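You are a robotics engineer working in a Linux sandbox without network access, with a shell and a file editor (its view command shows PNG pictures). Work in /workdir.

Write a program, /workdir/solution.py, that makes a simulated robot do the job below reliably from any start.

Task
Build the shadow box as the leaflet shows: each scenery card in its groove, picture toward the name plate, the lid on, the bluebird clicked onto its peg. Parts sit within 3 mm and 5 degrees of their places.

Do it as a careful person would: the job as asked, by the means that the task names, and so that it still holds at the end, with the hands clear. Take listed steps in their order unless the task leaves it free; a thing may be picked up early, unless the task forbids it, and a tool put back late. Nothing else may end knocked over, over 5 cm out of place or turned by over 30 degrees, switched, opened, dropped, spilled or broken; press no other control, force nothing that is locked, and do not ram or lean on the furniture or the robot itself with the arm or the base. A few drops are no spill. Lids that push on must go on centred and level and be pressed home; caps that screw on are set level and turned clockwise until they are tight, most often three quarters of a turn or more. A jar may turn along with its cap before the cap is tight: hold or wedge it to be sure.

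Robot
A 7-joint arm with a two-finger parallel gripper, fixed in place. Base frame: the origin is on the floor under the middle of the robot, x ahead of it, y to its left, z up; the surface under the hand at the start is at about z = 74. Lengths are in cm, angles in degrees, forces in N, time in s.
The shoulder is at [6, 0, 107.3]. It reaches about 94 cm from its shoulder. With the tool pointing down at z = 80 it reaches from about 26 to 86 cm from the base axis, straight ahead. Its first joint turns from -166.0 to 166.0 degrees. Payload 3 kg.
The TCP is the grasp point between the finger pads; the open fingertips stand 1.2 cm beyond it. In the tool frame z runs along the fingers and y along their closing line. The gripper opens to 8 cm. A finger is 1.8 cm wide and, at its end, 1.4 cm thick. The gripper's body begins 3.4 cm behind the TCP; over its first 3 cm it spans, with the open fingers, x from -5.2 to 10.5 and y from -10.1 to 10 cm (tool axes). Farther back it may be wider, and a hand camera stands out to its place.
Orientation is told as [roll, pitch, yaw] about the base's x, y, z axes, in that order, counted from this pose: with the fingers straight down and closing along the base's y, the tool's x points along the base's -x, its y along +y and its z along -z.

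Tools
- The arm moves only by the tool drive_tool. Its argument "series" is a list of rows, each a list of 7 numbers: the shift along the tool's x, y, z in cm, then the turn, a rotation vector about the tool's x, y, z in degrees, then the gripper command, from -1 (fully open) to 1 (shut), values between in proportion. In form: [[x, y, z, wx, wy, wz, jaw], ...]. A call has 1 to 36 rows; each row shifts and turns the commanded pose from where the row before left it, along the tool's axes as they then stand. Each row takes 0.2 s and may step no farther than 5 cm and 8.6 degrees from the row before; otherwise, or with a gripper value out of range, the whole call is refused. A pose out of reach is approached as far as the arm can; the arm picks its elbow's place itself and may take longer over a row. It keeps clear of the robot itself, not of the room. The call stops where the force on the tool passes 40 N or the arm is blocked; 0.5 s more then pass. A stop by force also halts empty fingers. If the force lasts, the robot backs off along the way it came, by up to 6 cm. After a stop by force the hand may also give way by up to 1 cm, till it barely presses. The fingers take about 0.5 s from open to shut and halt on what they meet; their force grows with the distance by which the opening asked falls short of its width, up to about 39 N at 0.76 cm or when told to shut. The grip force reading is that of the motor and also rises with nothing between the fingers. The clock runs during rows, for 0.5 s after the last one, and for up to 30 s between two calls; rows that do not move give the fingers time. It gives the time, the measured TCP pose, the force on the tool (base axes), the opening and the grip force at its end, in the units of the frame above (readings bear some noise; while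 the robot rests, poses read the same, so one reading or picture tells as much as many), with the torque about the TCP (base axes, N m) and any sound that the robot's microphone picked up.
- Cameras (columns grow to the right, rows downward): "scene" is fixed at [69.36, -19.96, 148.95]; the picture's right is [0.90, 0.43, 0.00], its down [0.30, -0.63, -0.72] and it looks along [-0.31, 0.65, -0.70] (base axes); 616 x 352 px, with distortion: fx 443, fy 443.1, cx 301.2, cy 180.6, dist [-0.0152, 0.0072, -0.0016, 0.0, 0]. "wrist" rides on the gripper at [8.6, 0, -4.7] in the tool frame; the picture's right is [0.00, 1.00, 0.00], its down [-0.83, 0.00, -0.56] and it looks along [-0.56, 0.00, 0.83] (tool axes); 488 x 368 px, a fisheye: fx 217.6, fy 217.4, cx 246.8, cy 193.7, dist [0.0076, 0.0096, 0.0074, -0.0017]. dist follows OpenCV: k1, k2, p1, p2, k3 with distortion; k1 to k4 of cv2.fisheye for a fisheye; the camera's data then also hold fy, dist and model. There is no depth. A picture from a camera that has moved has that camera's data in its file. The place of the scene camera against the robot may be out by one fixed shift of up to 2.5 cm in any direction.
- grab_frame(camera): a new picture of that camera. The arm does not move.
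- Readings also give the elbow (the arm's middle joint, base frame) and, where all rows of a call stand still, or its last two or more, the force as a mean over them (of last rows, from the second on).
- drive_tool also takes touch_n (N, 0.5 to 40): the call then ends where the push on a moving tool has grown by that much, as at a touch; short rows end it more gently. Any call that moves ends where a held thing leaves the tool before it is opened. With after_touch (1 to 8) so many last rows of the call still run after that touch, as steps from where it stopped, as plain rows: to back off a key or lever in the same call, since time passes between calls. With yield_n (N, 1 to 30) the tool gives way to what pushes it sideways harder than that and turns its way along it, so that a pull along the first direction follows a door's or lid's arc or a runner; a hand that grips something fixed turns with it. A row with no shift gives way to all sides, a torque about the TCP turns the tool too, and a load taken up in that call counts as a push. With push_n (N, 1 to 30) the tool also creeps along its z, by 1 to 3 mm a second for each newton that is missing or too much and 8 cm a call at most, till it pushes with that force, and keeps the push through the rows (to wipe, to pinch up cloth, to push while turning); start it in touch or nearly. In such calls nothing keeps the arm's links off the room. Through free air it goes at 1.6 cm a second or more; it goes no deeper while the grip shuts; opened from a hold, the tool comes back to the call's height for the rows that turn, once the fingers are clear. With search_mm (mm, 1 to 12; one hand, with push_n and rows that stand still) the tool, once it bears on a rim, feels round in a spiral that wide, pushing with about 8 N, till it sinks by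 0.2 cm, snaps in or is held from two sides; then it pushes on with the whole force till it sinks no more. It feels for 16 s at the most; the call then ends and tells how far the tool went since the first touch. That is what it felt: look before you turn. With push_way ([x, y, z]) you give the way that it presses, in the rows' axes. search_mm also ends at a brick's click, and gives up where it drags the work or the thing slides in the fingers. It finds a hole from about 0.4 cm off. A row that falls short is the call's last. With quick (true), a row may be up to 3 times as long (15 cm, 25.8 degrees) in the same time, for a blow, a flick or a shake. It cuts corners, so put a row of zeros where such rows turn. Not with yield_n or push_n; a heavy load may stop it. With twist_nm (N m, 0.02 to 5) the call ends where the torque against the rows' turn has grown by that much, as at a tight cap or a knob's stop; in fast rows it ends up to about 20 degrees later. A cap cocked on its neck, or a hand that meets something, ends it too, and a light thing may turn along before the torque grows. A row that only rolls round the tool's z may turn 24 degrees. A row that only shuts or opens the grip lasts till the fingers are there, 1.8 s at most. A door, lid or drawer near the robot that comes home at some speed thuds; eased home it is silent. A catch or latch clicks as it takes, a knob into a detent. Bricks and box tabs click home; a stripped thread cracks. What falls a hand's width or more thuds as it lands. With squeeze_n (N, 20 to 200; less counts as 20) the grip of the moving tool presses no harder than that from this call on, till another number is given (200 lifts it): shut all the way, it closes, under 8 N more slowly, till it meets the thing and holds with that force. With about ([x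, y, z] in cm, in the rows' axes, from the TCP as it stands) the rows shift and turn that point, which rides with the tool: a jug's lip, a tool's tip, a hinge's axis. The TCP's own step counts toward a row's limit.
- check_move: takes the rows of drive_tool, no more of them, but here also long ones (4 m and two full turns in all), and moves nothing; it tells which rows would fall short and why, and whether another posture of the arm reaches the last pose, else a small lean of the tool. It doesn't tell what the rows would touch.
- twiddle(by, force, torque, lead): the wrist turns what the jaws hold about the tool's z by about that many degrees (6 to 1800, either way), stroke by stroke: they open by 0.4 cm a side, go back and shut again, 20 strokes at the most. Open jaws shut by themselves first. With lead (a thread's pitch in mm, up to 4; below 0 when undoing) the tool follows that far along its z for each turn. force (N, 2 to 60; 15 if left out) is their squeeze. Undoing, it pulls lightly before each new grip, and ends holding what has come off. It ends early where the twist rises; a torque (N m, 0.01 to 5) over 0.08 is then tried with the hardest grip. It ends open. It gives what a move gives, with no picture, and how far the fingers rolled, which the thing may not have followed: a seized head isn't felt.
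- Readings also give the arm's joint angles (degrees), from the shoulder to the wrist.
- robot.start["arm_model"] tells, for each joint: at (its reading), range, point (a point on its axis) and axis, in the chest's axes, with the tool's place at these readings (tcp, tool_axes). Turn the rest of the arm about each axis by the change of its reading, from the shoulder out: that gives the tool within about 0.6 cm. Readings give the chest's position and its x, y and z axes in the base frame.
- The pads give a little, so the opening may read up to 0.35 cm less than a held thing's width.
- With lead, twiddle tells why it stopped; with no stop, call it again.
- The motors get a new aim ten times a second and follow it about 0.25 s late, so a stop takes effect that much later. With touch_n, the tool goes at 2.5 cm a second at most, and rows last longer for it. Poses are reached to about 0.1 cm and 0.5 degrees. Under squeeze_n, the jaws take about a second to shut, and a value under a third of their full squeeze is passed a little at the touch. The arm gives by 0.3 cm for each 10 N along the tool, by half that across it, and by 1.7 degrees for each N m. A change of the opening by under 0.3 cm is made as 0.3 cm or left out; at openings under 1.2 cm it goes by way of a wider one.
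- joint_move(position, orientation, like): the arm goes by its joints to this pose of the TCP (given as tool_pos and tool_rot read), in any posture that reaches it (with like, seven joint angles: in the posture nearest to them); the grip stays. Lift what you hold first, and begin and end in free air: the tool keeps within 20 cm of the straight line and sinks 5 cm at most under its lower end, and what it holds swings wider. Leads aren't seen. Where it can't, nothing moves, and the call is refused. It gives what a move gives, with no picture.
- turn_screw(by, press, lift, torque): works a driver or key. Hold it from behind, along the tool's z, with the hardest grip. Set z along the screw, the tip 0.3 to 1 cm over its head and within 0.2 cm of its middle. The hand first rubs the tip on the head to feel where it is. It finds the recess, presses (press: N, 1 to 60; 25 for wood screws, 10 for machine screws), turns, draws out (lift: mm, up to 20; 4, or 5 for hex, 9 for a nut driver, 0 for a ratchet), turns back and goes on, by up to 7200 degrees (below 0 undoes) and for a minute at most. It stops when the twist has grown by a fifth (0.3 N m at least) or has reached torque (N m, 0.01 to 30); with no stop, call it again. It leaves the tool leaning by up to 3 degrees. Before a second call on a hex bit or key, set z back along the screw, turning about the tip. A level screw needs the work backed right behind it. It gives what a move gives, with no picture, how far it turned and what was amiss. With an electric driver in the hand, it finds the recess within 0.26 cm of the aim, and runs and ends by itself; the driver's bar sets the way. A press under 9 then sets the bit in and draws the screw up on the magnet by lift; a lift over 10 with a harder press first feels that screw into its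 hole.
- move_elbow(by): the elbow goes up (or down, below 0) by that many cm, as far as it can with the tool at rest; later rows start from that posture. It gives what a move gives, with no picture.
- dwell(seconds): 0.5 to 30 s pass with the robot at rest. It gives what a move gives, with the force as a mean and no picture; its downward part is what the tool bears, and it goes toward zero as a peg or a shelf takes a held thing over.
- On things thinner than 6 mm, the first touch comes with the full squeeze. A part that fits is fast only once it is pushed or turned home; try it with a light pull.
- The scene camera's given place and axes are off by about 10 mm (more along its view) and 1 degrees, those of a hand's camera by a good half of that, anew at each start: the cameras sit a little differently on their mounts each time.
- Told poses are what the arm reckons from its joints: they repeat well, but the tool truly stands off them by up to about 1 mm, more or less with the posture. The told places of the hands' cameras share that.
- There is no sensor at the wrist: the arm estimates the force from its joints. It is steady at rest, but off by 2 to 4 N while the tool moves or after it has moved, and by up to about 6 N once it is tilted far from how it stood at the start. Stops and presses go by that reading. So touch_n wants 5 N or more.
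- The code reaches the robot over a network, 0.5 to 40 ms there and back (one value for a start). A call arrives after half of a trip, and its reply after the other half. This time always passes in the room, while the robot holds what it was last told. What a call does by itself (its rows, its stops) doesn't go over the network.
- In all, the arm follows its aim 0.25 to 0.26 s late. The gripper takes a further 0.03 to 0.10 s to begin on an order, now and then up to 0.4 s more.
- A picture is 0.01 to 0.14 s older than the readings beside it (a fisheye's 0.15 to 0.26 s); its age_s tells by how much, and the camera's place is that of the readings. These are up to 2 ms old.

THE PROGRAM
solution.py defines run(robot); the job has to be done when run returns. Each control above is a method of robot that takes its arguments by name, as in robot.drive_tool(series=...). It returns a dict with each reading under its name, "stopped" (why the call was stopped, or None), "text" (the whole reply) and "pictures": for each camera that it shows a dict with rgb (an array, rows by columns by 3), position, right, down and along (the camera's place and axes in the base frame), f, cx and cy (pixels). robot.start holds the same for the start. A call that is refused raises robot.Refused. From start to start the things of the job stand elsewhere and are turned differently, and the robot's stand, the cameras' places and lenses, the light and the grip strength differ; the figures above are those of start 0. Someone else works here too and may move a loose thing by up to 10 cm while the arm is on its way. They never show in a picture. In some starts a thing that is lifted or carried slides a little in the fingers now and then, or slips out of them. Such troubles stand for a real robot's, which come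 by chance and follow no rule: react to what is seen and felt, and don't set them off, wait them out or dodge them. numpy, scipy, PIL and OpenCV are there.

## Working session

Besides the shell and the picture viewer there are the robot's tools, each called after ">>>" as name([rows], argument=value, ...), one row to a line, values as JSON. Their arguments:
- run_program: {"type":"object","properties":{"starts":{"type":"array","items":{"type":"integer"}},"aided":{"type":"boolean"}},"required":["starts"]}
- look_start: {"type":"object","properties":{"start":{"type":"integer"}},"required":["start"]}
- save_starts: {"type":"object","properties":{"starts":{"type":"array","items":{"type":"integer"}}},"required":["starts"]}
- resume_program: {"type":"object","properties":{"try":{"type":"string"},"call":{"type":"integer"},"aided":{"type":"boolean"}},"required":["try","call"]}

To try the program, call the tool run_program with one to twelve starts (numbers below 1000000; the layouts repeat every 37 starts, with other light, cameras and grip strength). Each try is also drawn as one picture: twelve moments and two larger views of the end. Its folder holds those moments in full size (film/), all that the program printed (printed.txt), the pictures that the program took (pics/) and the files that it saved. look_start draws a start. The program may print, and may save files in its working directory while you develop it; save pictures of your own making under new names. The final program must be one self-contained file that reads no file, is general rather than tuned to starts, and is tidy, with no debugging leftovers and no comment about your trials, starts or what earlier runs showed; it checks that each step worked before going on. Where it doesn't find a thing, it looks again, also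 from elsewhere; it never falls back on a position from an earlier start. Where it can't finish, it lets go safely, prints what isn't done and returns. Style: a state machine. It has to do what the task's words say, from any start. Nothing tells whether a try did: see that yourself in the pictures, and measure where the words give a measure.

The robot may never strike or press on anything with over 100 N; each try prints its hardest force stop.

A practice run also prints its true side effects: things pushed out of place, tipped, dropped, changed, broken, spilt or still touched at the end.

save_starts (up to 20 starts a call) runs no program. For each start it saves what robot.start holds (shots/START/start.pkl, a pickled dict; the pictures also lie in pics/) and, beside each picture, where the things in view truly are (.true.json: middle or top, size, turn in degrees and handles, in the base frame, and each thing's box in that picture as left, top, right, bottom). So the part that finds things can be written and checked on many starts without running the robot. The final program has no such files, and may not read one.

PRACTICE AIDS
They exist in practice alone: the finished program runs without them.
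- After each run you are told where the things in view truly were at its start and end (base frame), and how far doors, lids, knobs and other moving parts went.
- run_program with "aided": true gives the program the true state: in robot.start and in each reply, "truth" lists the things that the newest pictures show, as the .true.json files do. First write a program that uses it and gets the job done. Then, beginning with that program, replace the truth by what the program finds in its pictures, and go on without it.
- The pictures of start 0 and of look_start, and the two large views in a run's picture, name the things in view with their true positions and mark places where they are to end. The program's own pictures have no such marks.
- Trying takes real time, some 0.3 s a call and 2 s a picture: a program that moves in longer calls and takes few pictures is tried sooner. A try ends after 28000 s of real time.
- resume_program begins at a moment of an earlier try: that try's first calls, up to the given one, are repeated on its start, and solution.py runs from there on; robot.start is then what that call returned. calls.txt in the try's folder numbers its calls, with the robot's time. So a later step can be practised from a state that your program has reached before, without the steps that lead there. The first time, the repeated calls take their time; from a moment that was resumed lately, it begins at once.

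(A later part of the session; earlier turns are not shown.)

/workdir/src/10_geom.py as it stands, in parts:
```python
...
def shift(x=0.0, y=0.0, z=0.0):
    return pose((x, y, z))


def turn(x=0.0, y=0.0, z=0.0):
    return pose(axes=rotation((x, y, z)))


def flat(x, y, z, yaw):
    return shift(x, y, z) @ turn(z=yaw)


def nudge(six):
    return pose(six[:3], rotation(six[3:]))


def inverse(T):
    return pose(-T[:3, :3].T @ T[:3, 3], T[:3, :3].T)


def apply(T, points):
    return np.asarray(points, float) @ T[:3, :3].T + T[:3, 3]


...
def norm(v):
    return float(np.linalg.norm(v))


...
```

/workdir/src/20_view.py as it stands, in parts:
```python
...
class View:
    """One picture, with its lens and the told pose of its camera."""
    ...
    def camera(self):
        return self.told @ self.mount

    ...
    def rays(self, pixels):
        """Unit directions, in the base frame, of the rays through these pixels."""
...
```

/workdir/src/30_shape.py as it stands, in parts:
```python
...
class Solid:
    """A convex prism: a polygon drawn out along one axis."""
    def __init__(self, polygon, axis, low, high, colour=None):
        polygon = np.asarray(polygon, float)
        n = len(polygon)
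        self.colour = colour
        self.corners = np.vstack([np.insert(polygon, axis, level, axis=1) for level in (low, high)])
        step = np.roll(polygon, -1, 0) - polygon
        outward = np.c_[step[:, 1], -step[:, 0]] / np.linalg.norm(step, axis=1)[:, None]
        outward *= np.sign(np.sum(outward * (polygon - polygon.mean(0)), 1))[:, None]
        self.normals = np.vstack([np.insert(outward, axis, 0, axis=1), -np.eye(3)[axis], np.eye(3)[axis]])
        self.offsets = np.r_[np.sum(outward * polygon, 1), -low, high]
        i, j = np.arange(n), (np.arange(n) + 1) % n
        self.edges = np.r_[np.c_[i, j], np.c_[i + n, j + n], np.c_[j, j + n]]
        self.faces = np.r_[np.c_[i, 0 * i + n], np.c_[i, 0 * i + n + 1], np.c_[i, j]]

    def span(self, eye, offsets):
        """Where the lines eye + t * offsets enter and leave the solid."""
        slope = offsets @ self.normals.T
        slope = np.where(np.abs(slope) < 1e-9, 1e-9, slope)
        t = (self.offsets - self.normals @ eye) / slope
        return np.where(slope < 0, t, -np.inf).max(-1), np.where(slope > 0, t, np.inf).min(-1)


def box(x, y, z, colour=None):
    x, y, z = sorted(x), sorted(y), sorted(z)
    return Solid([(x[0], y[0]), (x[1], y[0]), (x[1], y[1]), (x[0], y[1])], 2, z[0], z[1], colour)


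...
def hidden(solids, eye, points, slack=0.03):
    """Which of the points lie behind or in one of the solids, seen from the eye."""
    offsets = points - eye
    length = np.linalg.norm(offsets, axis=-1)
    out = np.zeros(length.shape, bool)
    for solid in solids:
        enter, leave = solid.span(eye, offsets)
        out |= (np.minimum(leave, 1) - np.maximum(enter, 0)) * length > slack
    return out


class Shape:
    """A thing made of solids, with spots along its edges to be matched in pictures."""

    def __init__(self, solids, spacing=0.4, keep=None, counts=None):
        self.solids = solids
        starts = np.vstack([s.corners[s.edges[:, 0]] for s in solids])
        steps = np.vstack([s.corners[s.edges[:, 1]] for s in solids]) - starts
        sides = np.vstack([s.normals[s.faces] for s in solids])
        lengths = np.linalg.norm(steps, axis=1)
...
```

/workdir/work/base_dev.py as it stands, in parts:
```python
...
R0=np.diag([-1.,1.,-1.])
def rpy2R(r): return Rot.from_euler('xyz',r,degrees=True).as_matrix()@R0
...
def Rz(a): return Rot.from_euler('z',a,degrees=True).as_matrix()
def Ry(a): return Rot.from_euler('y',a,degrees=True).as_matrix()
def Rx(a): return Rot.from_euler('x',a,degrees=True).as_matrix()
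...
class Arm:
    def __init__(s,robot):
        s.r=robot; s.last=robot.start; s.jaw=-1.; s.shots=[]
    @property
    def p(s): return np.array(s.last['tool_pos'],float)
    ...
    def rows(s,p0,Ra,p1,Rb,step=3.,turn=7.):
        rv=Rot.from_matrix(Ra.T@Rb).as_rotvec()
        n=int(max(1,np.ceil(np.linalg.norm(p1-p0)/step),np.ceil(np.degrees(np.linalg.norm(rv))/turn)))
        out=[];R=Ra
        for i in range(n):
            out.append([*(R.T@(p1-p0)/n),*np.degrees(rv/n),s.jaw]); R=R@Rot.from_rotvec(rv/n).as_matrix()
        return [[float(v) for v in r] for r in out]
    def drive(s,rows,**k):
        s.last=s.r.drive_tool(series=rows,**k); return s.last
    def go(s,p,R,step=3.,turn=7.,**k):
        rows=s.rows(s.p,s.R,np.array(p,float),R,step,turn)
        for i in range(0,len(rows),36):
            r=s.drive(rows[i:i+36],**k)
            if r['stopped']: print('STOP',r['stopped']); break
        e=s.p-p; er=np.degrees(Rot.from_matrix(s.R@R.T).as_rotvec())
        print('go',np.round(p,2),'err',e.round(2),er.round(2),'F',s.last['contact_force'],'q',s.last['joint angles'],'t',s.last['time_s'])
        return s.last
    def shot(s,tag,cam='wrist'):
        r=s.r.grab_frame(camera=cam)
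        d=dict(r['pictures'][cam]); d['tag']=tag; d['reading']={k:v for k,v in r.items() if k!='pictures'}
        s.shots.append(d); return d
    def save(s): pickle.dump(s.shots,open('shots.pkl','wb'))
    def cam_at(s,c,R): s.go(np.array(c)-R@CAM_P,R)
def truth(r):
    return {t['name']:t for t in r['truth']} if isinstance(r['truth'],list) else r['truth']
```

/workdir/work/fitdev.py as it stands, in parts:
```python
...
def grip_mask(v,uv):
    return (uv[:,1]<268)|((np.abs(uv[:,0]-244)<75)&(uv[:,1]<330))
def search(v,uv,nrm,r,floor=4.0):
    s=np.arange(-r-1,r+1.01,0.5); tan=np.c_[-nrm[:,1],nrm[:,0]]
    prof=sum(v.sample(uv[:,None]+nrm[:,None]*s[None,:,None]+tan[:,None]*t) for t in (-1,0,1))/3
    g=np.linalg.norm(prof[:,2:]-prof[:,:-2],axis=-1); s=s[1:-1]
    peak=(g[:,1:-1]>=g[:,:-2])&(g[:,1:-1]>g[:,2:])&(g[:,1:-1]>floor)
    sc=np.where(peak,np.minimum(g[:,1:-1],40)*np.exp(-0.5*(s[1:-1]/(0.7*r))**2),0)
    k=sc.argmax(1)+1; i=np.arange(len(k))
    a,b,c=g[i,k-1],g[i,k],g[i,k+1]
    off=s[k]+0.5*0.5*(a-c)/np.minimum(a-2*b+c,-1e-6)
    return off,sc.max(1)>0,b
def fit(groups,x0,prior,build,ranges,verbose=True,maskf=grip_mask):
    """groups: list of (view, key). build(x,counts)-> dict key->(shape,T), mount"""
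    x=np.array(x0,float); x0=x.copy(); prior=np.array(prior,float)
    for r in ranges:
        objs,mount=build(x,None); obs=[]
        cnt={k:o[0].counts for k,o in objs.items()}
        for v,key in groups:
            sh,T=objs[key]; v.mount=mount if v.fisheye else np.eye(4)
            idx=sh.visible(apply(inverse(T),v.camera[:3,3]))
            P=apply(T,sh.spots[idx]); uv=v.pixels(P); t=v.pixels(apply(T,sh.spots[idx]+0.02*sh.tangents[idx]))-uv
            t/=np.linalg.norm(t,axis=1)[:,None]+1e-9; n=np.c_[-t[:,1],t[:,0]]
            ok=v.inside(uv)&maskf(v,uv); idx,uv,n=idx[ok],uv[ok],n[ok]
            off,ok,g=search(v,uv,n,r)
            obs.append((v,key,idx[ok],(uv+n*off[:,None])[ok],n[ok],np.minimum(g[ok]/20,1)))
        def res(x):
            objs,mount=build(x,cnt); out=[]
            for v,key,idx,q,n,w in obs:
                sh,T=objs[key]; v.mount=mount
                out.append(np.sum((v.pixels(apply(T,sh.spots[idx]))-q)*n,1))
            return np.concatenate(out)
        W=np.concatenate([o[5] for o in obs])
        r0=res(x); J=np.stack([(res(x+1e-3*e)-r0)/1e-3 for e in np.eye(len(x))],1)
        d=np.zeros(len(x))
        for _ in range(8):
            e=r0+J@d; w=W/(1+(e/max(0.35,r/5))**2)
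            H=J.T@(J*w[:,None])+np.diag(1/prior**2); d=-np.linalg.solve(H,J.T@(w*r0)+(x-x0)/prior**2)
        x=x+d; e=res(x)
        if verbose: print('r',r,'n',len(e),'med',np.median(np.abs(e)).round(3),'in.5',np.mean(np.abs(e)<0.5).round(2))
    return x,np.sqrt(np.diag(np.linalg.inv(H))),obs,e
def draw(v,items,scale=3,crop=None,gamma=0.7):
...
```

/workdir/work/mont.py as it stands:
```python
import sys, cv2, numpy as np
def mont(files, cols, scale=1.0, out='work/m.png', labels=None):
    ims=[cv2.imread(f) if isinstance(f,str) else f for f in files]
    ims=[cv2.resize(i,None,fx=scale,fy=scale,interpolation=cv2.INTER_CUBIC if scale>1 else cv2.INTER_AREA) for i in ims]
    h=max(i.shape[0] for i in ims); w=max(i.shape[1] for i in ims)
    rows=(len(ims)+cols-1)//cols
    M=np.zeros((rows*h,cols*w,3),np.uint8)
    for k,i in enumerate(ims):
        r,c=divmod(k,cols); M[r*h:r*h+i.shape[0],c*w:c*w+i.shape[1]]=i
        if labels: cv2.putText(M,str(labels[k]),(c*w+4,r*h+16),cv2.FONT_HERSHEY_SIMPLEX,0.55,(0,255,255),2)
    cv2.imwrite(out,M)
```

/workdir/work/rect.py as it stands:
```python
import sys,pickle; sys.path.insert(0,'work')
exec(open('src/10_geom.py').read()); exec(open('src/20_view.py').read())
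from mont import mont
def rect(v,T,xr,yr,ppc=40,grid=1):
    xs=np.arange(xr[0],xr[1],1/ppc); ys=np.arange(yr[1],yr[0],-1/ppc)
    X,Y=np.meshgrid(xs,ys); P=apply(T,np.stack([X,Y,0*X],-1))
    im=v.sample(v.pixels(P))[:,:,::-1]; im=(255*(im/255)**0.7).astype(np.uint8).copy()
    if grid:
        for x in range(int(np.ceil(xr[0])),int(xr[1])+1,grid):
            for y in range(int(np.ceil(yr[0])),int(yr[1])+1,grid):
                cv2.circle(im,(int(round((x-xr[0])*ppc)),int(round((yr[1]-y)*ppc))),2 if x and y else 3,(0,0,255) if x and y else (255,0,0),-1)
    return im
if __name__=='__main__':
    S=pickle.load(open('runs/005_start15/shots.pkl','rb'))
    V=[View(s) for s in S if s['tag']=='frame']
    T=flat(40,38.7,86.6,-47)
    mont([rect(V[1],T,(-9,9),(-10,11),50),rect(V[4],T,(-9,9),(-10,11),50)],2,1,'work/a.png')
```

View /workdir/work/a.png

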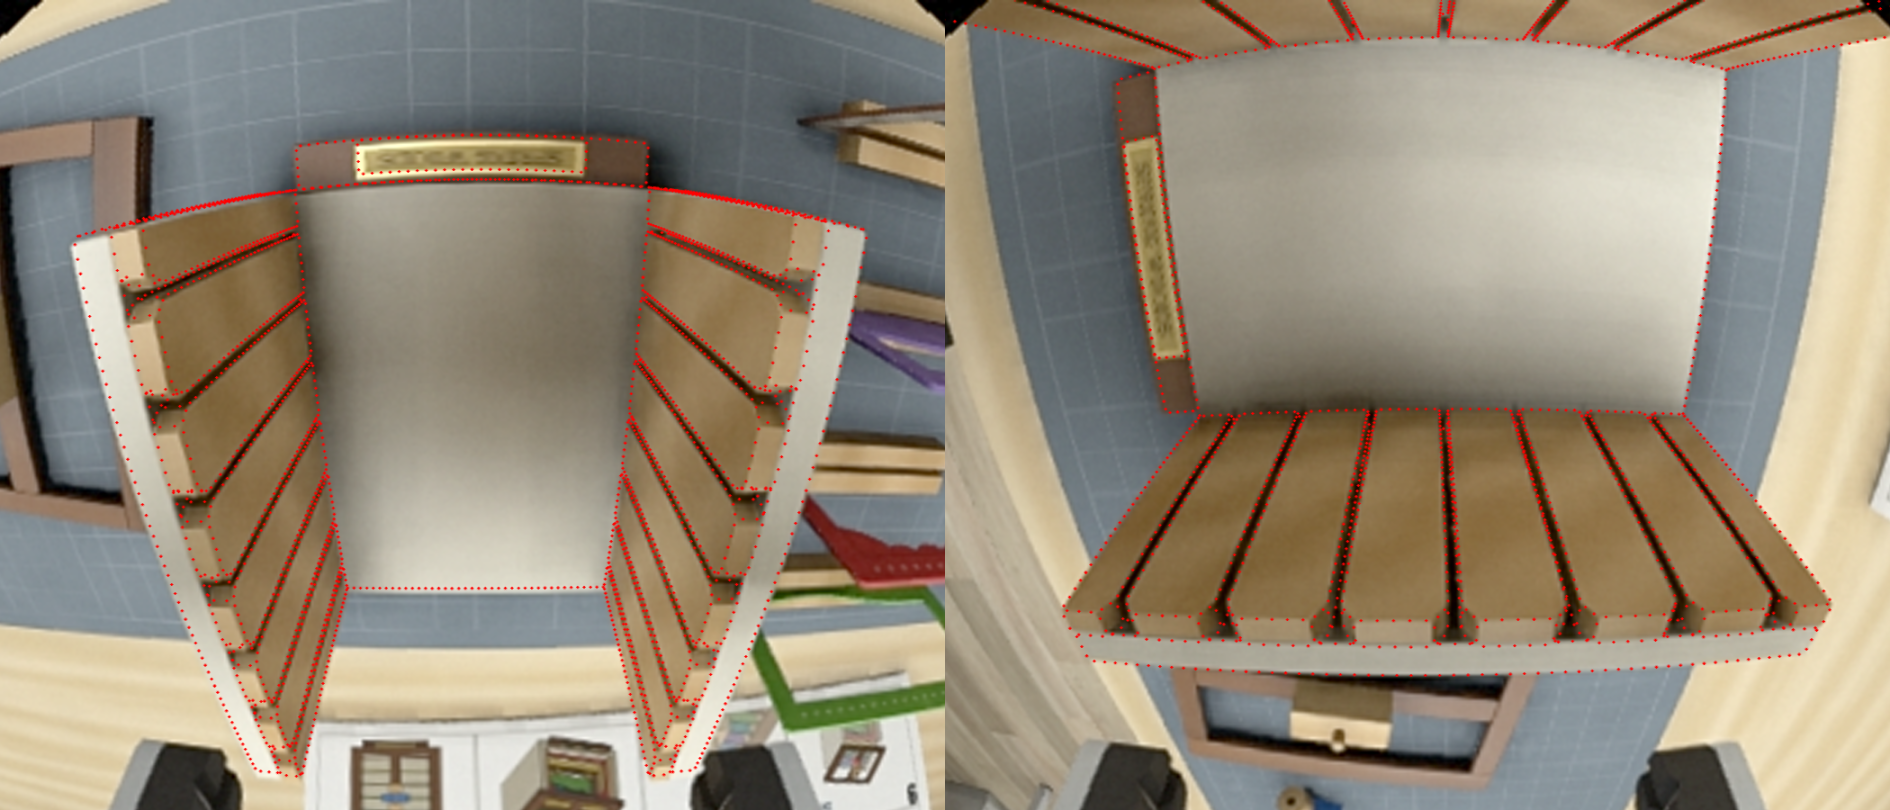

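```bash
cd /workdir; python3 - <<'E'
s=open('work/base_dev.py').read()
s=s.replace("d['reading']={k:v for k,v in r.items() if k!='pictures'}","d['reading']={k:v for k,v in s.last.items() if k not in('pictures','truth')}; d['truth']=r.get('truth')")
s=s.replace("rows=s.rows(s.p,s.R,np.array(p,float),R,step,turn)","rows=s.rows(s.p,s.R,np.array(p,float),R,step,turn)+[[0,0,0,0,0,0,s.jaw]]*3")
s=s.replace("print('go',","if s.verbose: print('go',").replace("s.shots=[]","s.shots=[]; s.verbose=False")
open('work/base_dev.py','w').write(s)
E
cat > work/ex2.py <<'E'
def run(robot):
    a=Arm(robot); T=truth(robot.start)
    def show(t): r=a.last; print(t,r['tool_pos'],r['tool_rot'],r['contact_force'],r['width'],r['time_s'])
    Z=[0,0,0,0,0,0,-1]
    F=T['shadow box frame']; c=np.array(F['centre']); y=F['yaw']; ctr=c+Rz(y)@[0,0.9,0]
    a.go(a.p*[1,1,0]+[0,0,110],a.R); a.go(ctr+[0,0,25],R0); print('aim',ctr+[0,0,25]); show('go')
    for i in range(3): a.drive([Z]*3); show('still')
    for i in range(6): a.drive([[-0.05,0,0,0,0,0,-1],Z,Z]); show('x+.05')
    for i in range(4): a.drive([[0.1,0,0,0,0,0,-1],Z,Z]); show('x-.1')
    for i in range(4): a.drive([[0,0,0,0,0,0.2,-1],Z,Z]); show('rz')
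    for i in range(4): a.drive([[0,0,0,0.2,0,0,-1],Z,Z]); show('rx')
    for i in range(4): a.go(ctr+[0,0,20],R0); show('regoal')
    a.cam_at(ctr+[-10,0,42],R0@np.eye(3)); a.shot('over')
    for j in (1,0.9,0.75,0.4,0,-1):
        a.jaw=j; a.drive([[0,0,0,0,0,0,j]]*5); show('jaw%g'%j); a.shot('jaw')
    def look(tag,target,yaw,pitch,roll,dist):
        R=Rz(yaw)@Ry(pitch)@Rx(roll)@R0
        d=R@np.array([-0.36,0,0.933])
        a.cam_at(target-d*dist,R); a.shot(tag)
    for dy,pitch,roll,dist in [(0,0,0,24),(0,0,0,18),(0,20,0,18),(0,-20,0,20),(0,0,20,21),(0,0,-20,21),(90,0,0,20),(90,-25,0,22),(180,0,0,19),(180,0,20,22)]:
        look('frame',ctr+[0,0,0],y+dy,pitch,roll,dist)
    a.go(a.p+[0,0,6],a.R)
    L=T['shadow box lid']; c=np.array(L['centre']); y=L['yaw']
    a.go(c+[0,0,24],Rz(y+180)@R0)
    for dy,pitch,roll,dist in [(180,0,0,22),(180,-35,0,20),(180,-45,0,19),(90,0,0,20),(90,-35,0,20),(90,0,20,20)]:
        look('lid',c,y+dy,pitch,roll,dist)
    a.go(a.p+[0,0,10],a.R)
    L=T['wooden bluebird']; c=np.array(L['centre']); y=L['yaw']
    for dy,pitch,roll,dist in [(0,0,0,12),(0,-30,0,13),(0,0,25,12),(-90,0,0,12),(-90,-30,0,13),(-90,20,0,11),(-180,0,0,12),(-180,20,0,11)]:
        look('bird',c,y+dy,pitch,roll,dist)
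    a.go(a.p*[1,1,0]+[0,0,105],Rz(-45)@R0)
    for n in ('red','yellow'):
        L=T[n+' scenery card']; c=np.array(L['centre']); y=L['yaw']
        for dy,pitch,roll,dist,off in [(0,0,0,18,0),(0,0,0,18,3),(0,0,0,18,-3),(0,0,20,20,0),(0,0,-20,20,0)]:
            look('card',c+[0,0,2]+Rz(y)@[0,off,0],y+dy,pitch,roll,dist)
    a.save()
E
cat work/base_dev.py work/ex2.py > solution.py
```

```text
(no output)
```

>>> run_program(starts=[35], aided=true)

```text
start 35: the program ran to its end; ended at 140 s after 113 calls; force stops 0; side effects: none; picture: runs/006_start35/film.png
truly, at the start (base frame, cm): shadow box frame middle [42.0, 32.1, 80.7], turned -45.0 degrees; blue scenery card middle [24.6, 63.5, 79.9], turned -45.0 degrees; purple scenery card middle [26.0, 42.3, 79.9], turned -45.0 degrees; teal scenery card middle [14.7, 53.6, 79.9], turned -45.0 degrees; green scenery card middle [35.9, 52.2, 79.9], turned -45.0 degrees; brown scenery card middle [20.9, 37.3, 79.9], turned -45.0 degrees; yellow scenery card middle [19.6, 58.6, 79.9], turned -45.0 degrees; red scenery card middle [30.8, 47.1, 79.9], turned -45.0 degrees; shadow box lid middle [57.8, 18.3, 77.1], turned -45.0 degrees; wooden bluebird middle [63.5, -1.3, 75.9], turned 41.0 degrees; shadow box project board middle [41.6, 31.7, 75.2], turned -45.0 degrees
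truly, at the end (base frame, cm): shadow box frame middle [44.1, 38.8, 80.7], turned -45.0 degrees; blue scenery card middle [24.6, 63.5, 79.9], turned -45.0 degrees; purple scenery card middle [26.0, 42.3, 79.9], turned -45.0 degrees; teal scenery card middle [14.7, 53.6, 79.9], turned -45.0 degrees; green scenery card middle [35.9, 52.2, 79.9], turned -45.0 degrees; brown scenery card middle [20.9, 37.3, 79.9], turned -45.0 degrees; yellow scenery card middle [19.6, 58.6, 79.9], turned -45.0 degrees; red scenery card middle [30.8, 47.1, 79.9], turned -45.0 degrees; shadow box lid middle [57.8, 18.3, 77.1], turned -45.0 degrees; shadow box project board middle [41.6, 31.7, 75.2], turned -45.0 degrees; shadow box leaflet middle [61.4, 60.3, 87.3], turned -40.0 degrees
aim [ 42.6363961  32.7363961 105.7      ]
go [42.59, 32.68, 105.64] [-0.1, 0.0, -0.1] [-1.2, -1.9, -1.0] 8.01 3.0
still [42.59, 32.67, 105.65] [-0.1, 0.0, -0.1] [-1.2, -2.0, -1.0] 8.01 4.2
still [42.59, 32.67, 105.64] [-0.1, 0.0, -0.1] [-1.2, -2.0, -1.0] 8.01 5.3
still [42.59, 32.67, 105.64] [-0.1, 0.0, -0.1] [-1.2, -2.0, -1.0] 8.01 6.4
x+.05 [42.69, 32.7, 105.62] [-0.1, 0.0, -0.1] [-0.9, -1.5, -1.1] 8.01 7.5
x+.05 [42.69, 32.71, 105.62] [-0.1, 0.0, -0.1] [-0.9, -1.5, -1.1] 8.01 8.6
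x+.05 [42.79, 32.69, 105.72] [-0.1, 0.0, -0.1] [-0.5, -1.4, -1.6] 8.01 9.7
x+.05 [42.79, 32.69, 105.72] [-0.1, 0.0, -0.1] [-0.5, -1.4, -1.6] 8.01 10.8
x+.05 [42.9, 32.69, 105.74] [-0.1, 0.0, -0.1] [-0.5, -1.5, -1.5] 8.01 11.9
x+.05 [42.9, 32.69, 105.74] [-0.1, 0.0, -0.1] [-0.5, -1.5, -1.4] 8.01 13.1
x-.1 [42.8, 32.69, 105.72] [-0.1, 0.0, -0.1] [-0.1, -1.5, -1.2] 8.01 14.2
x-.1 [42.69, 32.67, 105.73] [-0.1, 0.0, -0.1] [0.1, -2.1, -1.4] 8.01 15.3
x-.1 [42.61, 32.69, 105.63] [-0.1, 0.0, -0.1] [0.3, -2.4, -1.7] 8.01 16.4
x-.1 [42.49, 32.68, 105.64] [-0.1, 0.0, -0.1] [-0.3, -2.0, -1.5] 8.01 17.5
rz [42.49, 32.68, 105.64] [-0.1, 0.0, -0.1] [-0.3, -2.0, -1.5] 8.01 18.6
rz [42.49, 32.67, 105.64] [-0.1, 0.0, -0.1] [-0.3, -2.0, -1.5] 8.01 19.7
rz [42.5, 32.67, 105.64] [-0.1, 0.0, -0.6] [-0.6, -2.3, -0.9] 8.01 20.9
rz [42.5, 32.67, 105.64] [-0.1, 0.0, -0.6] [-0.5, -2.3, -0.9] 8.01 22.0
rx [42.5, 32.67, 105.64] [-0.1, 0.0, -0.6] [-0.5, -2.3, -1.0] 8.01 23.1
rx [42.49, 32.67, 105.64] [-0.1, 0.0, -0.6] [-0.5, -2.3, -0.9] 8.01 24.2
rx [42.49, 32.68, 105.64] [-0.6, 0.0, -0.6] [-0.7, -2.0, -1.6] 8.01 25.3
rx [42.49, 32.68, 105.63] [-0.6, 0.0, -0.6] [-0.8, -2.0, -1.6] 8.01 26.4
regoal [42.64, 32.71, 100.71] [-0.2, 0.1, -0.1] [-0.4, -2.0, -0.3] 8.01 27.9
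regoal [42.62, 32.81, 100.74] [-0.2, 0.1, -0.1] [-0.5, -2.9, -0.1] 8.01 29.2
regoal [42.65, 32.66, 100.73] [0.2, -0.2, 0.0] [-1.2, -2.1, -0.4] 8.01 30.6
regoal [42.63, 32.79, 100.72] [0.2, -0.2, 0.0] [-1.1, -2.6, -0.4] 8.01 31.9
jaw1 [41.28, 32.77, 117.92] [-0.4, 0.2, -0.1] [0.0, -1.0, -2.4] 0.0 36.1
jaw0.9 [41.28, 32.77, 117.92] [-0.4, 0.2, -0.1] [0.0, -1.0, -2.4] 0.38 37.8
jaw0.75 [41.28, 32.77, 117.92] [-0.4, 0.2, -0.1] [0.1, -1.0, -2.3] 1.01 39.6
jaw0.4 [41.28, 32.77, 117.92] [-0.4, 0.2, -0.1] [0.0, -1.0, -2.3] 2.42 41.1
jaw0 [41.28, 32.77, 117.92] [-0.4, 0.2, -0.1] [0.0, -1.0, -2.4] 3.99 42.8
jaw-1 [41.28, 32.77, 117.92] [-0.4, 0.2, -0.1] [0.0, -1.1, -2.3] 8.01 44.5
```

```bash
cd /workdir
python3 - <<'E'
import pickle,sys
sys.path.insert(0,'work')
from base_dev import *
from mont import mont
S=pickle.load(open('runs/006_start35/shots.pkl','rb'))
for i,s in enumerate(S):
    T={t['name']:t for t in s['truth']}; r=s['reading']; R=rpy2R(r['tool_rot']); Rc=np.array([s['right'],s['down'],s['along']]).T
    if i%3==0: print(i,s['tag'],T.get('shadow box frame',{}).get('centre'),(R.T@(s['position']-r['tool_pos'])).round(2),Rot.from_matrix(R.T@Rc).as_euler('zyx',degrees=True).round(2),s['age_s'])
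g=lambda x:(255*(x/255.)**0.7).astype('uint8')
mont([g(S[i]['rgb'][:,:,::-1]) for i in (0,1,2,3,18,19,21,31,33,34,35,37)],4,1,'work/a.png')
E
```

```text
0 over [42.0, 32.1, 80.7] [ 8.54 -0.03 -4.78] [ 8.995e+01 -3.419e+01 -1.000e-02] 0.211
3 jaw [42.0, 32.1, 80.7] [ 8.54 -0.03 -4.77] [ 8.996e+01 -3.419e+01 -1.000e-02] 0.213
6 jaw [42.0, 32.1, 80.7] [ 8.54 -0.03 -4.77] [ 89.96 -34.19  -0.  ] 0.224
9 frame [44.1, 38.8, 80.7] [ 8.55  0.03 -4.79] [ 8.999e+01 -3.425e+01  8.000e-02] 0.216
12 frame [44.1, 38.8, 80.7] [ 8.54 -0.01 -4.76] [ 8.996e+01 -3.432e+01  6.000e-02] 0.218
15 frame [44.1, 38.8, 80.7] [ 8.62 -0.03 -4.76] [ 8.997e+01 -3.419e+01 -7.000e-02] 0.195
18 lid [44.1, 38.8, 80.7] [ 8.6   0.01 -4.79] [ 9.002e+01 -3.415e+01 -4.000e-02] 0.205
21 lid [44.1, 38.8, 80.7] [ 8.56 -0.01 -4.73] [ 8.994e+01 -3.421e+01  5.000e-02] 0.193
24 bird [44.1, 38.8, 80.7] [ 8.57 -0.04 -4.76] [ 8.998e+01 -3.418e+01  8.000e-02] 0.224
27 bird [44.1, 38.8, 80.7] [ 8.5   0.   -4.74] [ 8.991e+01 -3.433e+01 -3.000e-02] 0.201
30 bird [44.1, 38.8, 80.7] [ 8.61  0.03 -4.77] [ 8.990e+01 -3.424e+01 -4.000e-02] 0.202
33 card [44.1, 38.8, 80.7] [ 8.52 -0.   -4.76] [ 9.003e+01 -3.430e+01  1.000e-02] 0.215
36 card [44.1, 38.8, 80.7] [ 8.54  0.01 -4.78] [ 8.997e+01 -3.428e+01  4.000e-02] 0.199
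39 card [44.1, 38.8, 80.7] [ 8.54  0.02 -4.74] [ 89.92 -34.31  -0.  ] 0.201
```

View /workdir/work/a.png

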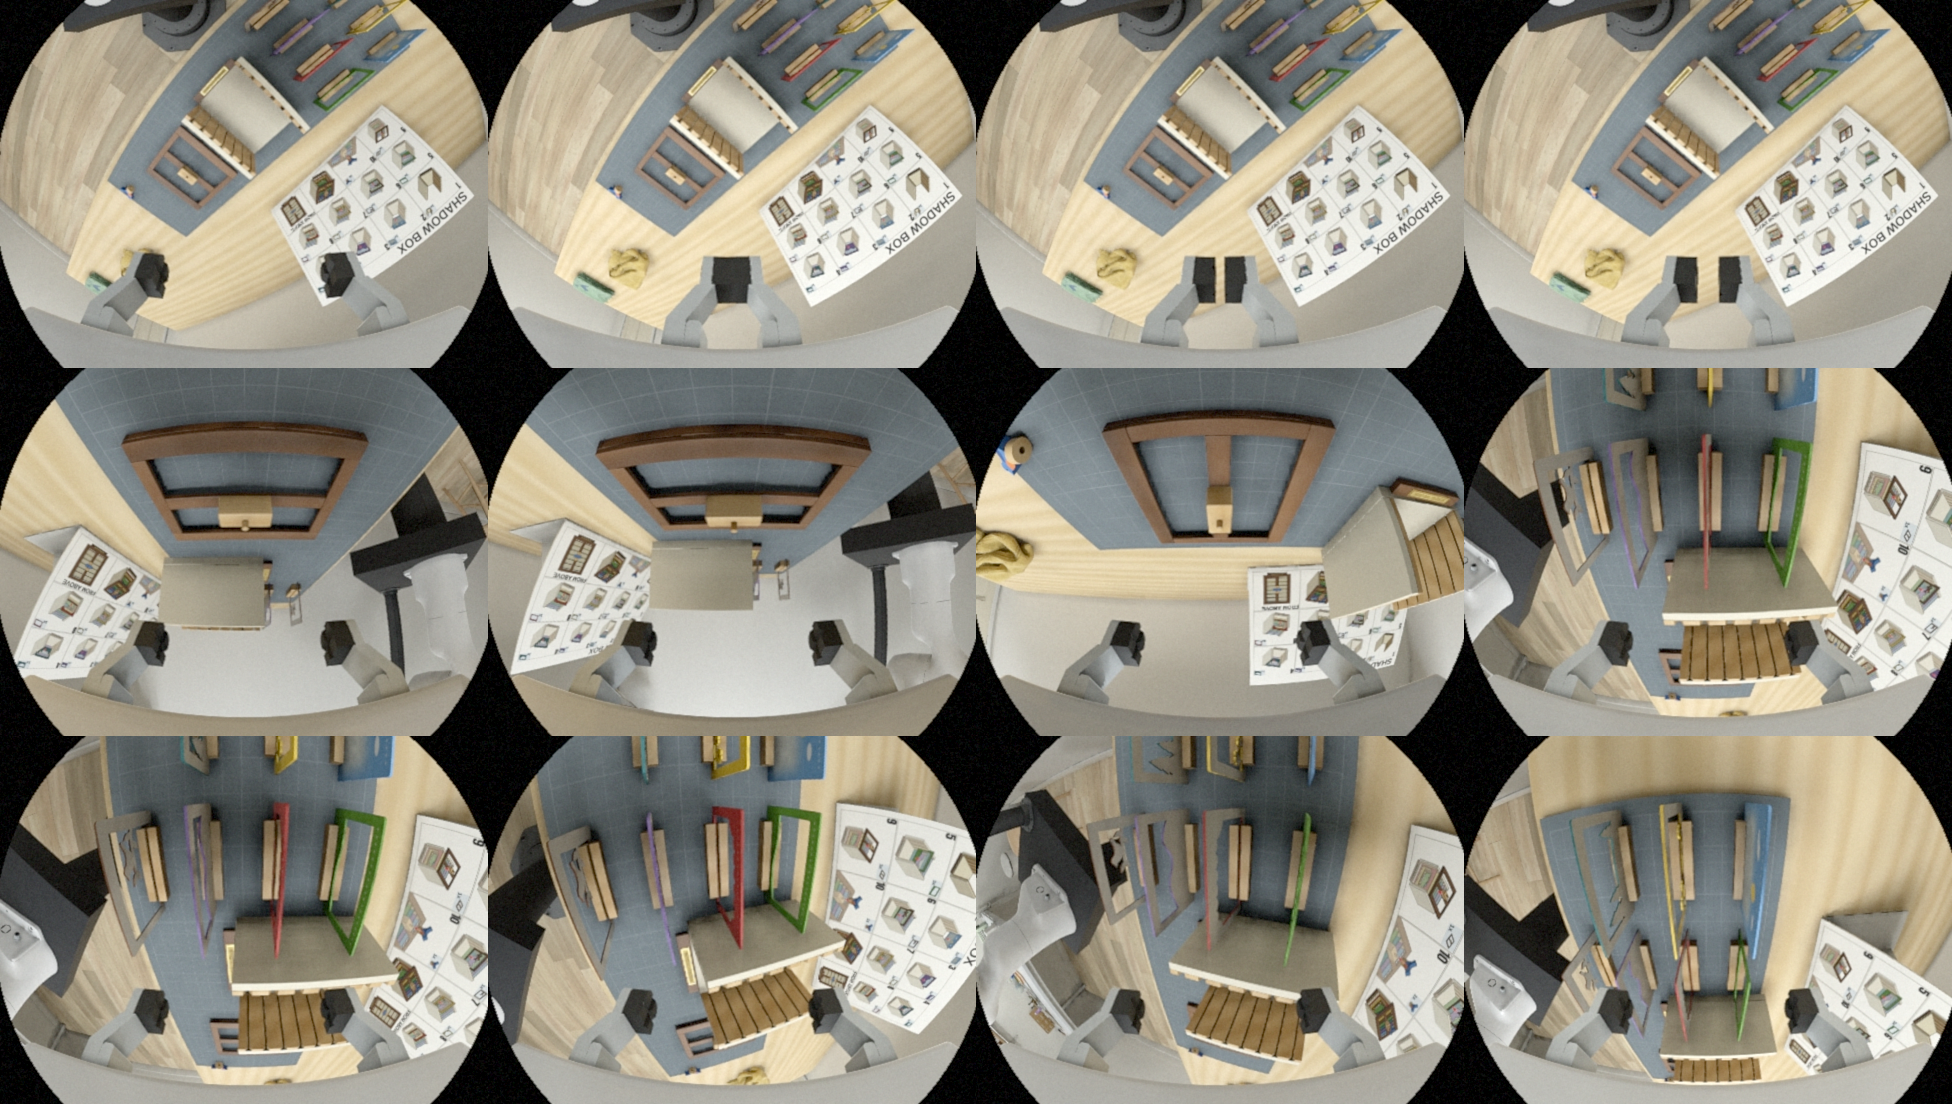

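```bash
cd /workdir; python3 - <<'E'
s=open('src/30_shape.py').read()
s=s.replace('''        self.faces = np.r_[np.c_[i, 0 * i + n], np.c_[i, 0 * i + n + 1], np.c_[i, j]]
''','''        self.faces = np.r_[np.c_[i, 0 * i + n], np.c_[i, 0 * i + n + 1], np.c_[i, j]]
        self.shades = np.ones(n + 2)
''')
s=s.replace('''        """Where the lines eye + t * offsets enter and leave the solid."""
        slope = offsets @ self.normals.T
        slope = np.where(np.abs(slope) < 1e-9, 1e-9, slope)
        t = (self.offsets - self.normals @ eye) / slope
        return np.where(slope < 0, t, -np.inf).max(-1), np.where(slope > 0, t, np.inf).min(-1)
''','''        """Where the lines eye + t * offsets enter and leave the solid, and the face of entry."""
        slope = self.normals @ offsets.T
        slope[np.abs(slope) < 1e-9] = 1e-9
        t = (self.offsets - self.normals @ eye)[:, None] / slope
        entries = np.where(slope < 0, t, -np.inf)
        return entries.max(0), np.where(slope > 0, t, np.inf).min(0), entries.argmax(0)
''')
s=s.replace("enter, leave = solid.span","enter, leave, _ = solid.span")
s=s.replace('''class Shape:''','''def paint(solids, eye, rays, up):
    """The colour that each ray should meet (NaN where it misses), lit from above."""
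    depth, colours = np.full(len(rays), np.inf), np.full((len(rays), 3), np.nan)
    for solid in solids:
        enter, leave, face = solid.span(eye, rays)
        hit = (enter > 0) & (enter < leave) & (enter < depth - 1e-6)
        light = solid.shades * (0.65 + 0.35 * (solid.normals @ up))
        depth[hit], colours[hit] = enter[hit], light[face[hit], None] * np.array(solid.colour)
    return colours


class Shape:''')
open('src/30_shape.py','w').write(s)
s=open('work/fitdev.py').read()
s=s.replace("def search(v,uv,nrm,r,floor=4.0):","def search(v,uv,nrm,r,exp,floor=4.0):")
s=s.replace("g=np.linalg.norm(prof[:,2:]-prof[:,:-2],axis=-1); s=s[1:-1]","""G=prof[:,2:]-prof[:,:-2]; g=np.linalg.norm(G,axis=-1); s=s[1:-1]
    known=np.isfinite(exp[:,0]); e=np.nan_to_num(exp); L=np.linalg.norm(e,axis=1)
    g=np.where(known[:,None],np.einsum('nsc,nc->ns',G,e/(L[:,None]+1e-6))*(L>20)[:,None],g)""")
s=s.replace("off,ok,g=search(v,uv,n,r)","""eye=apply(inverse(T),v.camera[:3,3]); ca,cb=[paint(sh.solids,eye,v.rays(uv+q*n)@T[:3,:3],T[2,:3]) for q in (-0.7,0.7)]
            k=~(np.isnan(ca[:,0])&np.isnan(cb[:,0])); idx,uv,n,ca,cb=idx[k],uv[k],n[k],ca[k],cb[k]
            off,ok,g=search(v,uv,n,r,cb-ca)""")
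s=s.replace("return (uv[:,1]<268)|((np.abs(uv[:,0]-244)<75)&(uv[:,1]<330))","return (uv[:,1]<245)|((np.abs(uv[:,0]-244)<65)&(uv[:,1]<320))")
s=s.replace("sh,T=objs[key]; v.mount=mount if v.fisheye else np.eye(4)","sh,T=objs[key]; v.mount=mount")
open('work/fitdev.py','w').write(s)
E
cat > work/m_frame.py <<'E'
exec(open('work/fitdev.py').read())
CREAM,WOOD,DARK,BRASS=(205,200,180),(195,155,100),(105,70,52),(200,180,95)
D=dict(xo=7.6,xi=6.62,xr=5.92,L=8.6,H=11.7,Hr=11.7,fl=1.5,pitch=2.4,g=0.15,cy=0.28,cz=0.45,px=6.0,pl=1.8,ph=1.0,bx=3.8,b0=0.25,b1=1.55)
def frame_shape(d,counts=None):
    S=[box((-d['xi'],d['xi']),(-d['L'],d['L']),(0,d['fl']),(150,145,130)),box((-d['px'],d['px']),(-d['L']-d['pl'],-d['L']),(0,d['ph']),DARK),
       box((-d['bx'],d['bx']),(-d['L']-d['b1'],-d['L']-d['b0']),(0.1,d['ph']+0.02),BRASS)]
    G=(np.arange(7)-3)*d['pitch']
    for s in (-1,1):
        w=box((s*d['xi'],s*d['xo']),(-d['L'],d['L']),(0,d['H']),CREAM); w.shades[w.normals[:,0]*s<-0.9]=0.25; S.append(w)
        for k in range(8):
            H=d['Hr']
            left=[(-d['L'],H),(-d['L'],d['fl'])] if k==0 else [(G[k-1]+d['g']+d['cy'],H),(G[k-1]+d['g'],H-d['cz']),(G[k-1]+d['g'],d['fl'])]
            right=[(d['L'],d['fl']),(d['L'],H)] if k==7 else [(G[k]-d['g'],d['fl']),(G[k]-d['g'],H-d['cz']),(G[k]-d['g']-d['cy'],H)]
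            r=Solid(left+right,0,*sorted((s*d['xr'],s*d['xi'])),WOOD); r.shades[(np.abs(r.normals[:,1])>0.99)&(r.offsets<8)]=0.25; S.append(r)
    return Shape(S,0.3,counts=counts,keep=lambda p:p[:,2]>0.05)
if __name__=='__main__':
    S=[s for s in pickle.load(open('runs/006_start35/shots.pkl','rb')) if s['tag']=='frame']
    V=[View(s) for s in S]
    T0=flat(44.1,38.8,74.9,-45)@shift(y=0.9)
    sh=frame_shape(D)
    def b0(x,c): return {'f':(sh,T0@flat(x[0],x[1],x[2],x[3]))},nudge(x[4:10])
    x0=np.zeros(10)
    x,sd,obs,e=fit([(v,'f') for v in V],x0,[1,1,.01,2,.6,.6,.6,.6,.6,.6],b0,[10,10,8,6,4,3,2,2]); print(x.round(3))
    K=[k for k in D if k not in('xo','H')]; n=len(V); mount=nudge(x[4:10]); T1=T0@flat(*x[:4])
    def b1(x,c):
        s=frame_shape({**D,**dict(zip(K,x[6*n:]))},c and c[0]); return {i:(s,T1@nudge(x[6*i:6*i+6])) for i in range(n)},mount
    y,sd,obs,e=fit([(v,i) for i,v in enumerate(V)],np.r_[np.zeros(6*n),[D[k] for k in K]],[1]*6*n+[0.3]*len(K),b1,[4,3,2,2,1.5])
    np.set_printoptions(suppress=True)
    print(y[:6*n].reshape(-1,6).round(2)); print({k:round(float(a),3) for k,a,s in zip(K,y[6*n:],sd[6*n:])})
    o,m=b1(y,None)
    mont([draw(V[i],[o[i]],3,(100,0,488,300)) for i in (1,7)],2,0.8,'work/a.png')
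E
time python3 work/m_frame.py
```

```text
r 10 n 15288 med 0.663 in.5 0.41
r 10 n 15622 med 0.443 in.5 0.54
r 8 n 15449 med 0.424 in.5 0.56
r 6 n 15036 med 0.398 in.5 0.59
r 4 n 14465 med 0.373 in.5 0.63
r 3 n 14124 med 0.356 in.5 0.65
r 2 n 13458 med 0.331 in.5 0.68
r 2 n 13448 med 0.333 in.5 0.68
[ 0.147 -0.026 -0.014  0.073  0.237  0.389 -0.618  0.102 -0.194  0.729]
r 4 n 14469 med 0.268 in.5 0.71
r 3 n 14136 med 0.249 in.5 0.75
r 2 n 13614 med 0.235 in.5 0.78
r 2 n 13609 med 0.234 in.5 0.78
r 1.5 n 13197 med 0.222 in.5 0.81
[[ 0.25  0.01 -0.4  -0.32 -0.73  0.37]
 [ 0.08 -0.01  0.01  0.75 -0.85 -0.82]
 [-0.01 -0.02 -0.07 -0.29  0.06  0.05]
 [ 0.03  0.02 -0.03 -0.   -0.11 -0.04]
 [-0.01  0.02 -0.06 -0.14  0.03  0.02]
 [ 0.07 -0.   -0.04 -0.1  -0.27 -0.02]
 [-0.01  0.03 -0.05 -0.14  0.   -0.07]
 [-0.03  0.01 -0.06 -0.15  0.18  0.  ]
 [-0.03  0.02 -0.06 -0.06 -0.   -0.02]
 [ 0.03 -0.01 -0.07 -0.02 -0.25 -0.03]]
{'xi': 6.646, 'xr': 5.968, 'L': 8.606, 'Hr': 11.705, 'fl': 1.552, 'pitch': 2.409, 'g': 0.147, 'cy': 0.292, 'cz': 0.438, 'px': 5.925, 'pl': 1.542, 'ph': 1.201, 'bx': 3.803, 'b0': 0.313, 'b1': 1.54}
real	0m13.362s
user	0m14.077s
sys	0m0.128s
```

View /workdir/work/a.png

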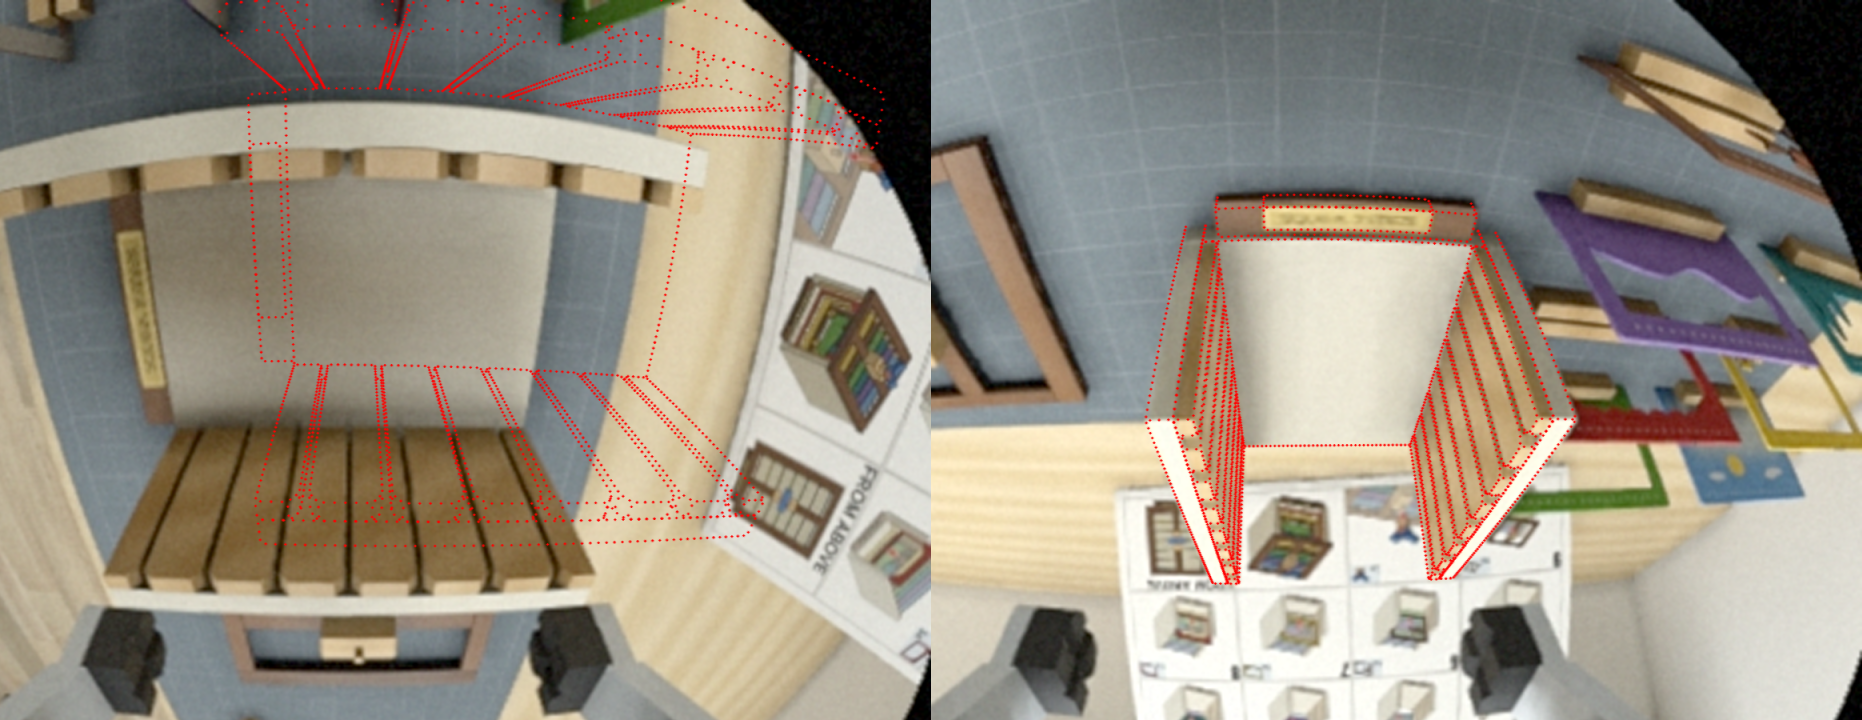

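```bash
cd /workdir; sed -i "s/if s\['tag'\]=='frame'\]/if s['tag']=='frame'][2:]/; s/fl=1.5,/fl=1.55,/; s/ph=1.0,/ph=1.5,/; s/xi=6.62,xr=5.92/xi=6.65,xr=5.95/; s/for i in (1,7)/for i in (1,5)/" work/m_frame.py; python3 work/m_frame.py | tail -16
cat > work/r2.py <<'E'
exec(open('work/rect.py').read().split("if __name__")[0])
S=pickle.load(open('runs/006_start35/shots.pkl','rb'))
M=nudge([0.237,0.389,-0.618,0.102,-0.194,0.729])
def vs(t):
    V=[View(s) for s in S if s['tag']==t]
    for v in V: v.mount=M
    return V
V=vs('lid'); T=flat(57.8,18.3,74.9,-45)
a=[rect(V[0],T@shift(z=1.4),(-10,10),(-10,10),36),rect(V[2],T@shift(x=8.2)@turn(z=90)@turn(x=90),(-10,10),(-2,5),36),rect(V[2],T@shift(x=0)@turn(z=90)@turn(x=90),(-10,10),(-1,6),36),rect(V[4],T@shift(y=-9.2)@turn(x=90),(-10,10),(-2,4),36)]
mont([a[0],np.vstack(a[1:])],2,1.2,'work/a.png')
E
python3 work/r2.py
```

```text
r 2 n 12349 med 0.266 in.5 0.77
[ 0.139 -0.018 -0.025  0.109  0.221  0.364 -0.644  0.015 -0.145  0.707]
r 4 n 12788 med 0.226 in.5 0.79
r 3 n 12645 med 0.219 in.5 0.81
r 2 n 12415 med 0.21 in.5 0.83
r 2 n 12410 med 0.21 in.5 0.83
r 1.5 n 12215 med 0.204 in.5 0.84
[[ 0.01 -0.03 -0.04 -0.25 -0.02  0.05]
 [ 0.03  0.01 -0.    0.01 -0.19 -0.02]
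 [ 0.01  0.01 -0.03 -0.12 -0.06 -0.  ]
 [ 0.07 -0.   -0.02 -0.07 -0.34  0.01]
 [-0.01  0.02 -0.01 -0.06  0.03 -0.06]
 [-0.03 -0.   -0.03 -0.07  0.18  0.02]
 [-0.03  0.01 -0.03 -0.09  0.08 -0.01]
 [ 0.03 -0.02 -0.03 -0.05 -0.15 -0.05]]
{'xi': 6.646, 'xr': 5.967, 'L': 8.606, 'Hr': 11.705, 'fl': 1.554, 'pitch': 2.409, 'g': 0.147, 'cy': 0.292, 'cz': 0.439, 'px': 5.923, 'pl': 1.543, 'ph': 1.208, 'bx': 3.801, 'b0': 0.312, 'b1': 1.541}
```

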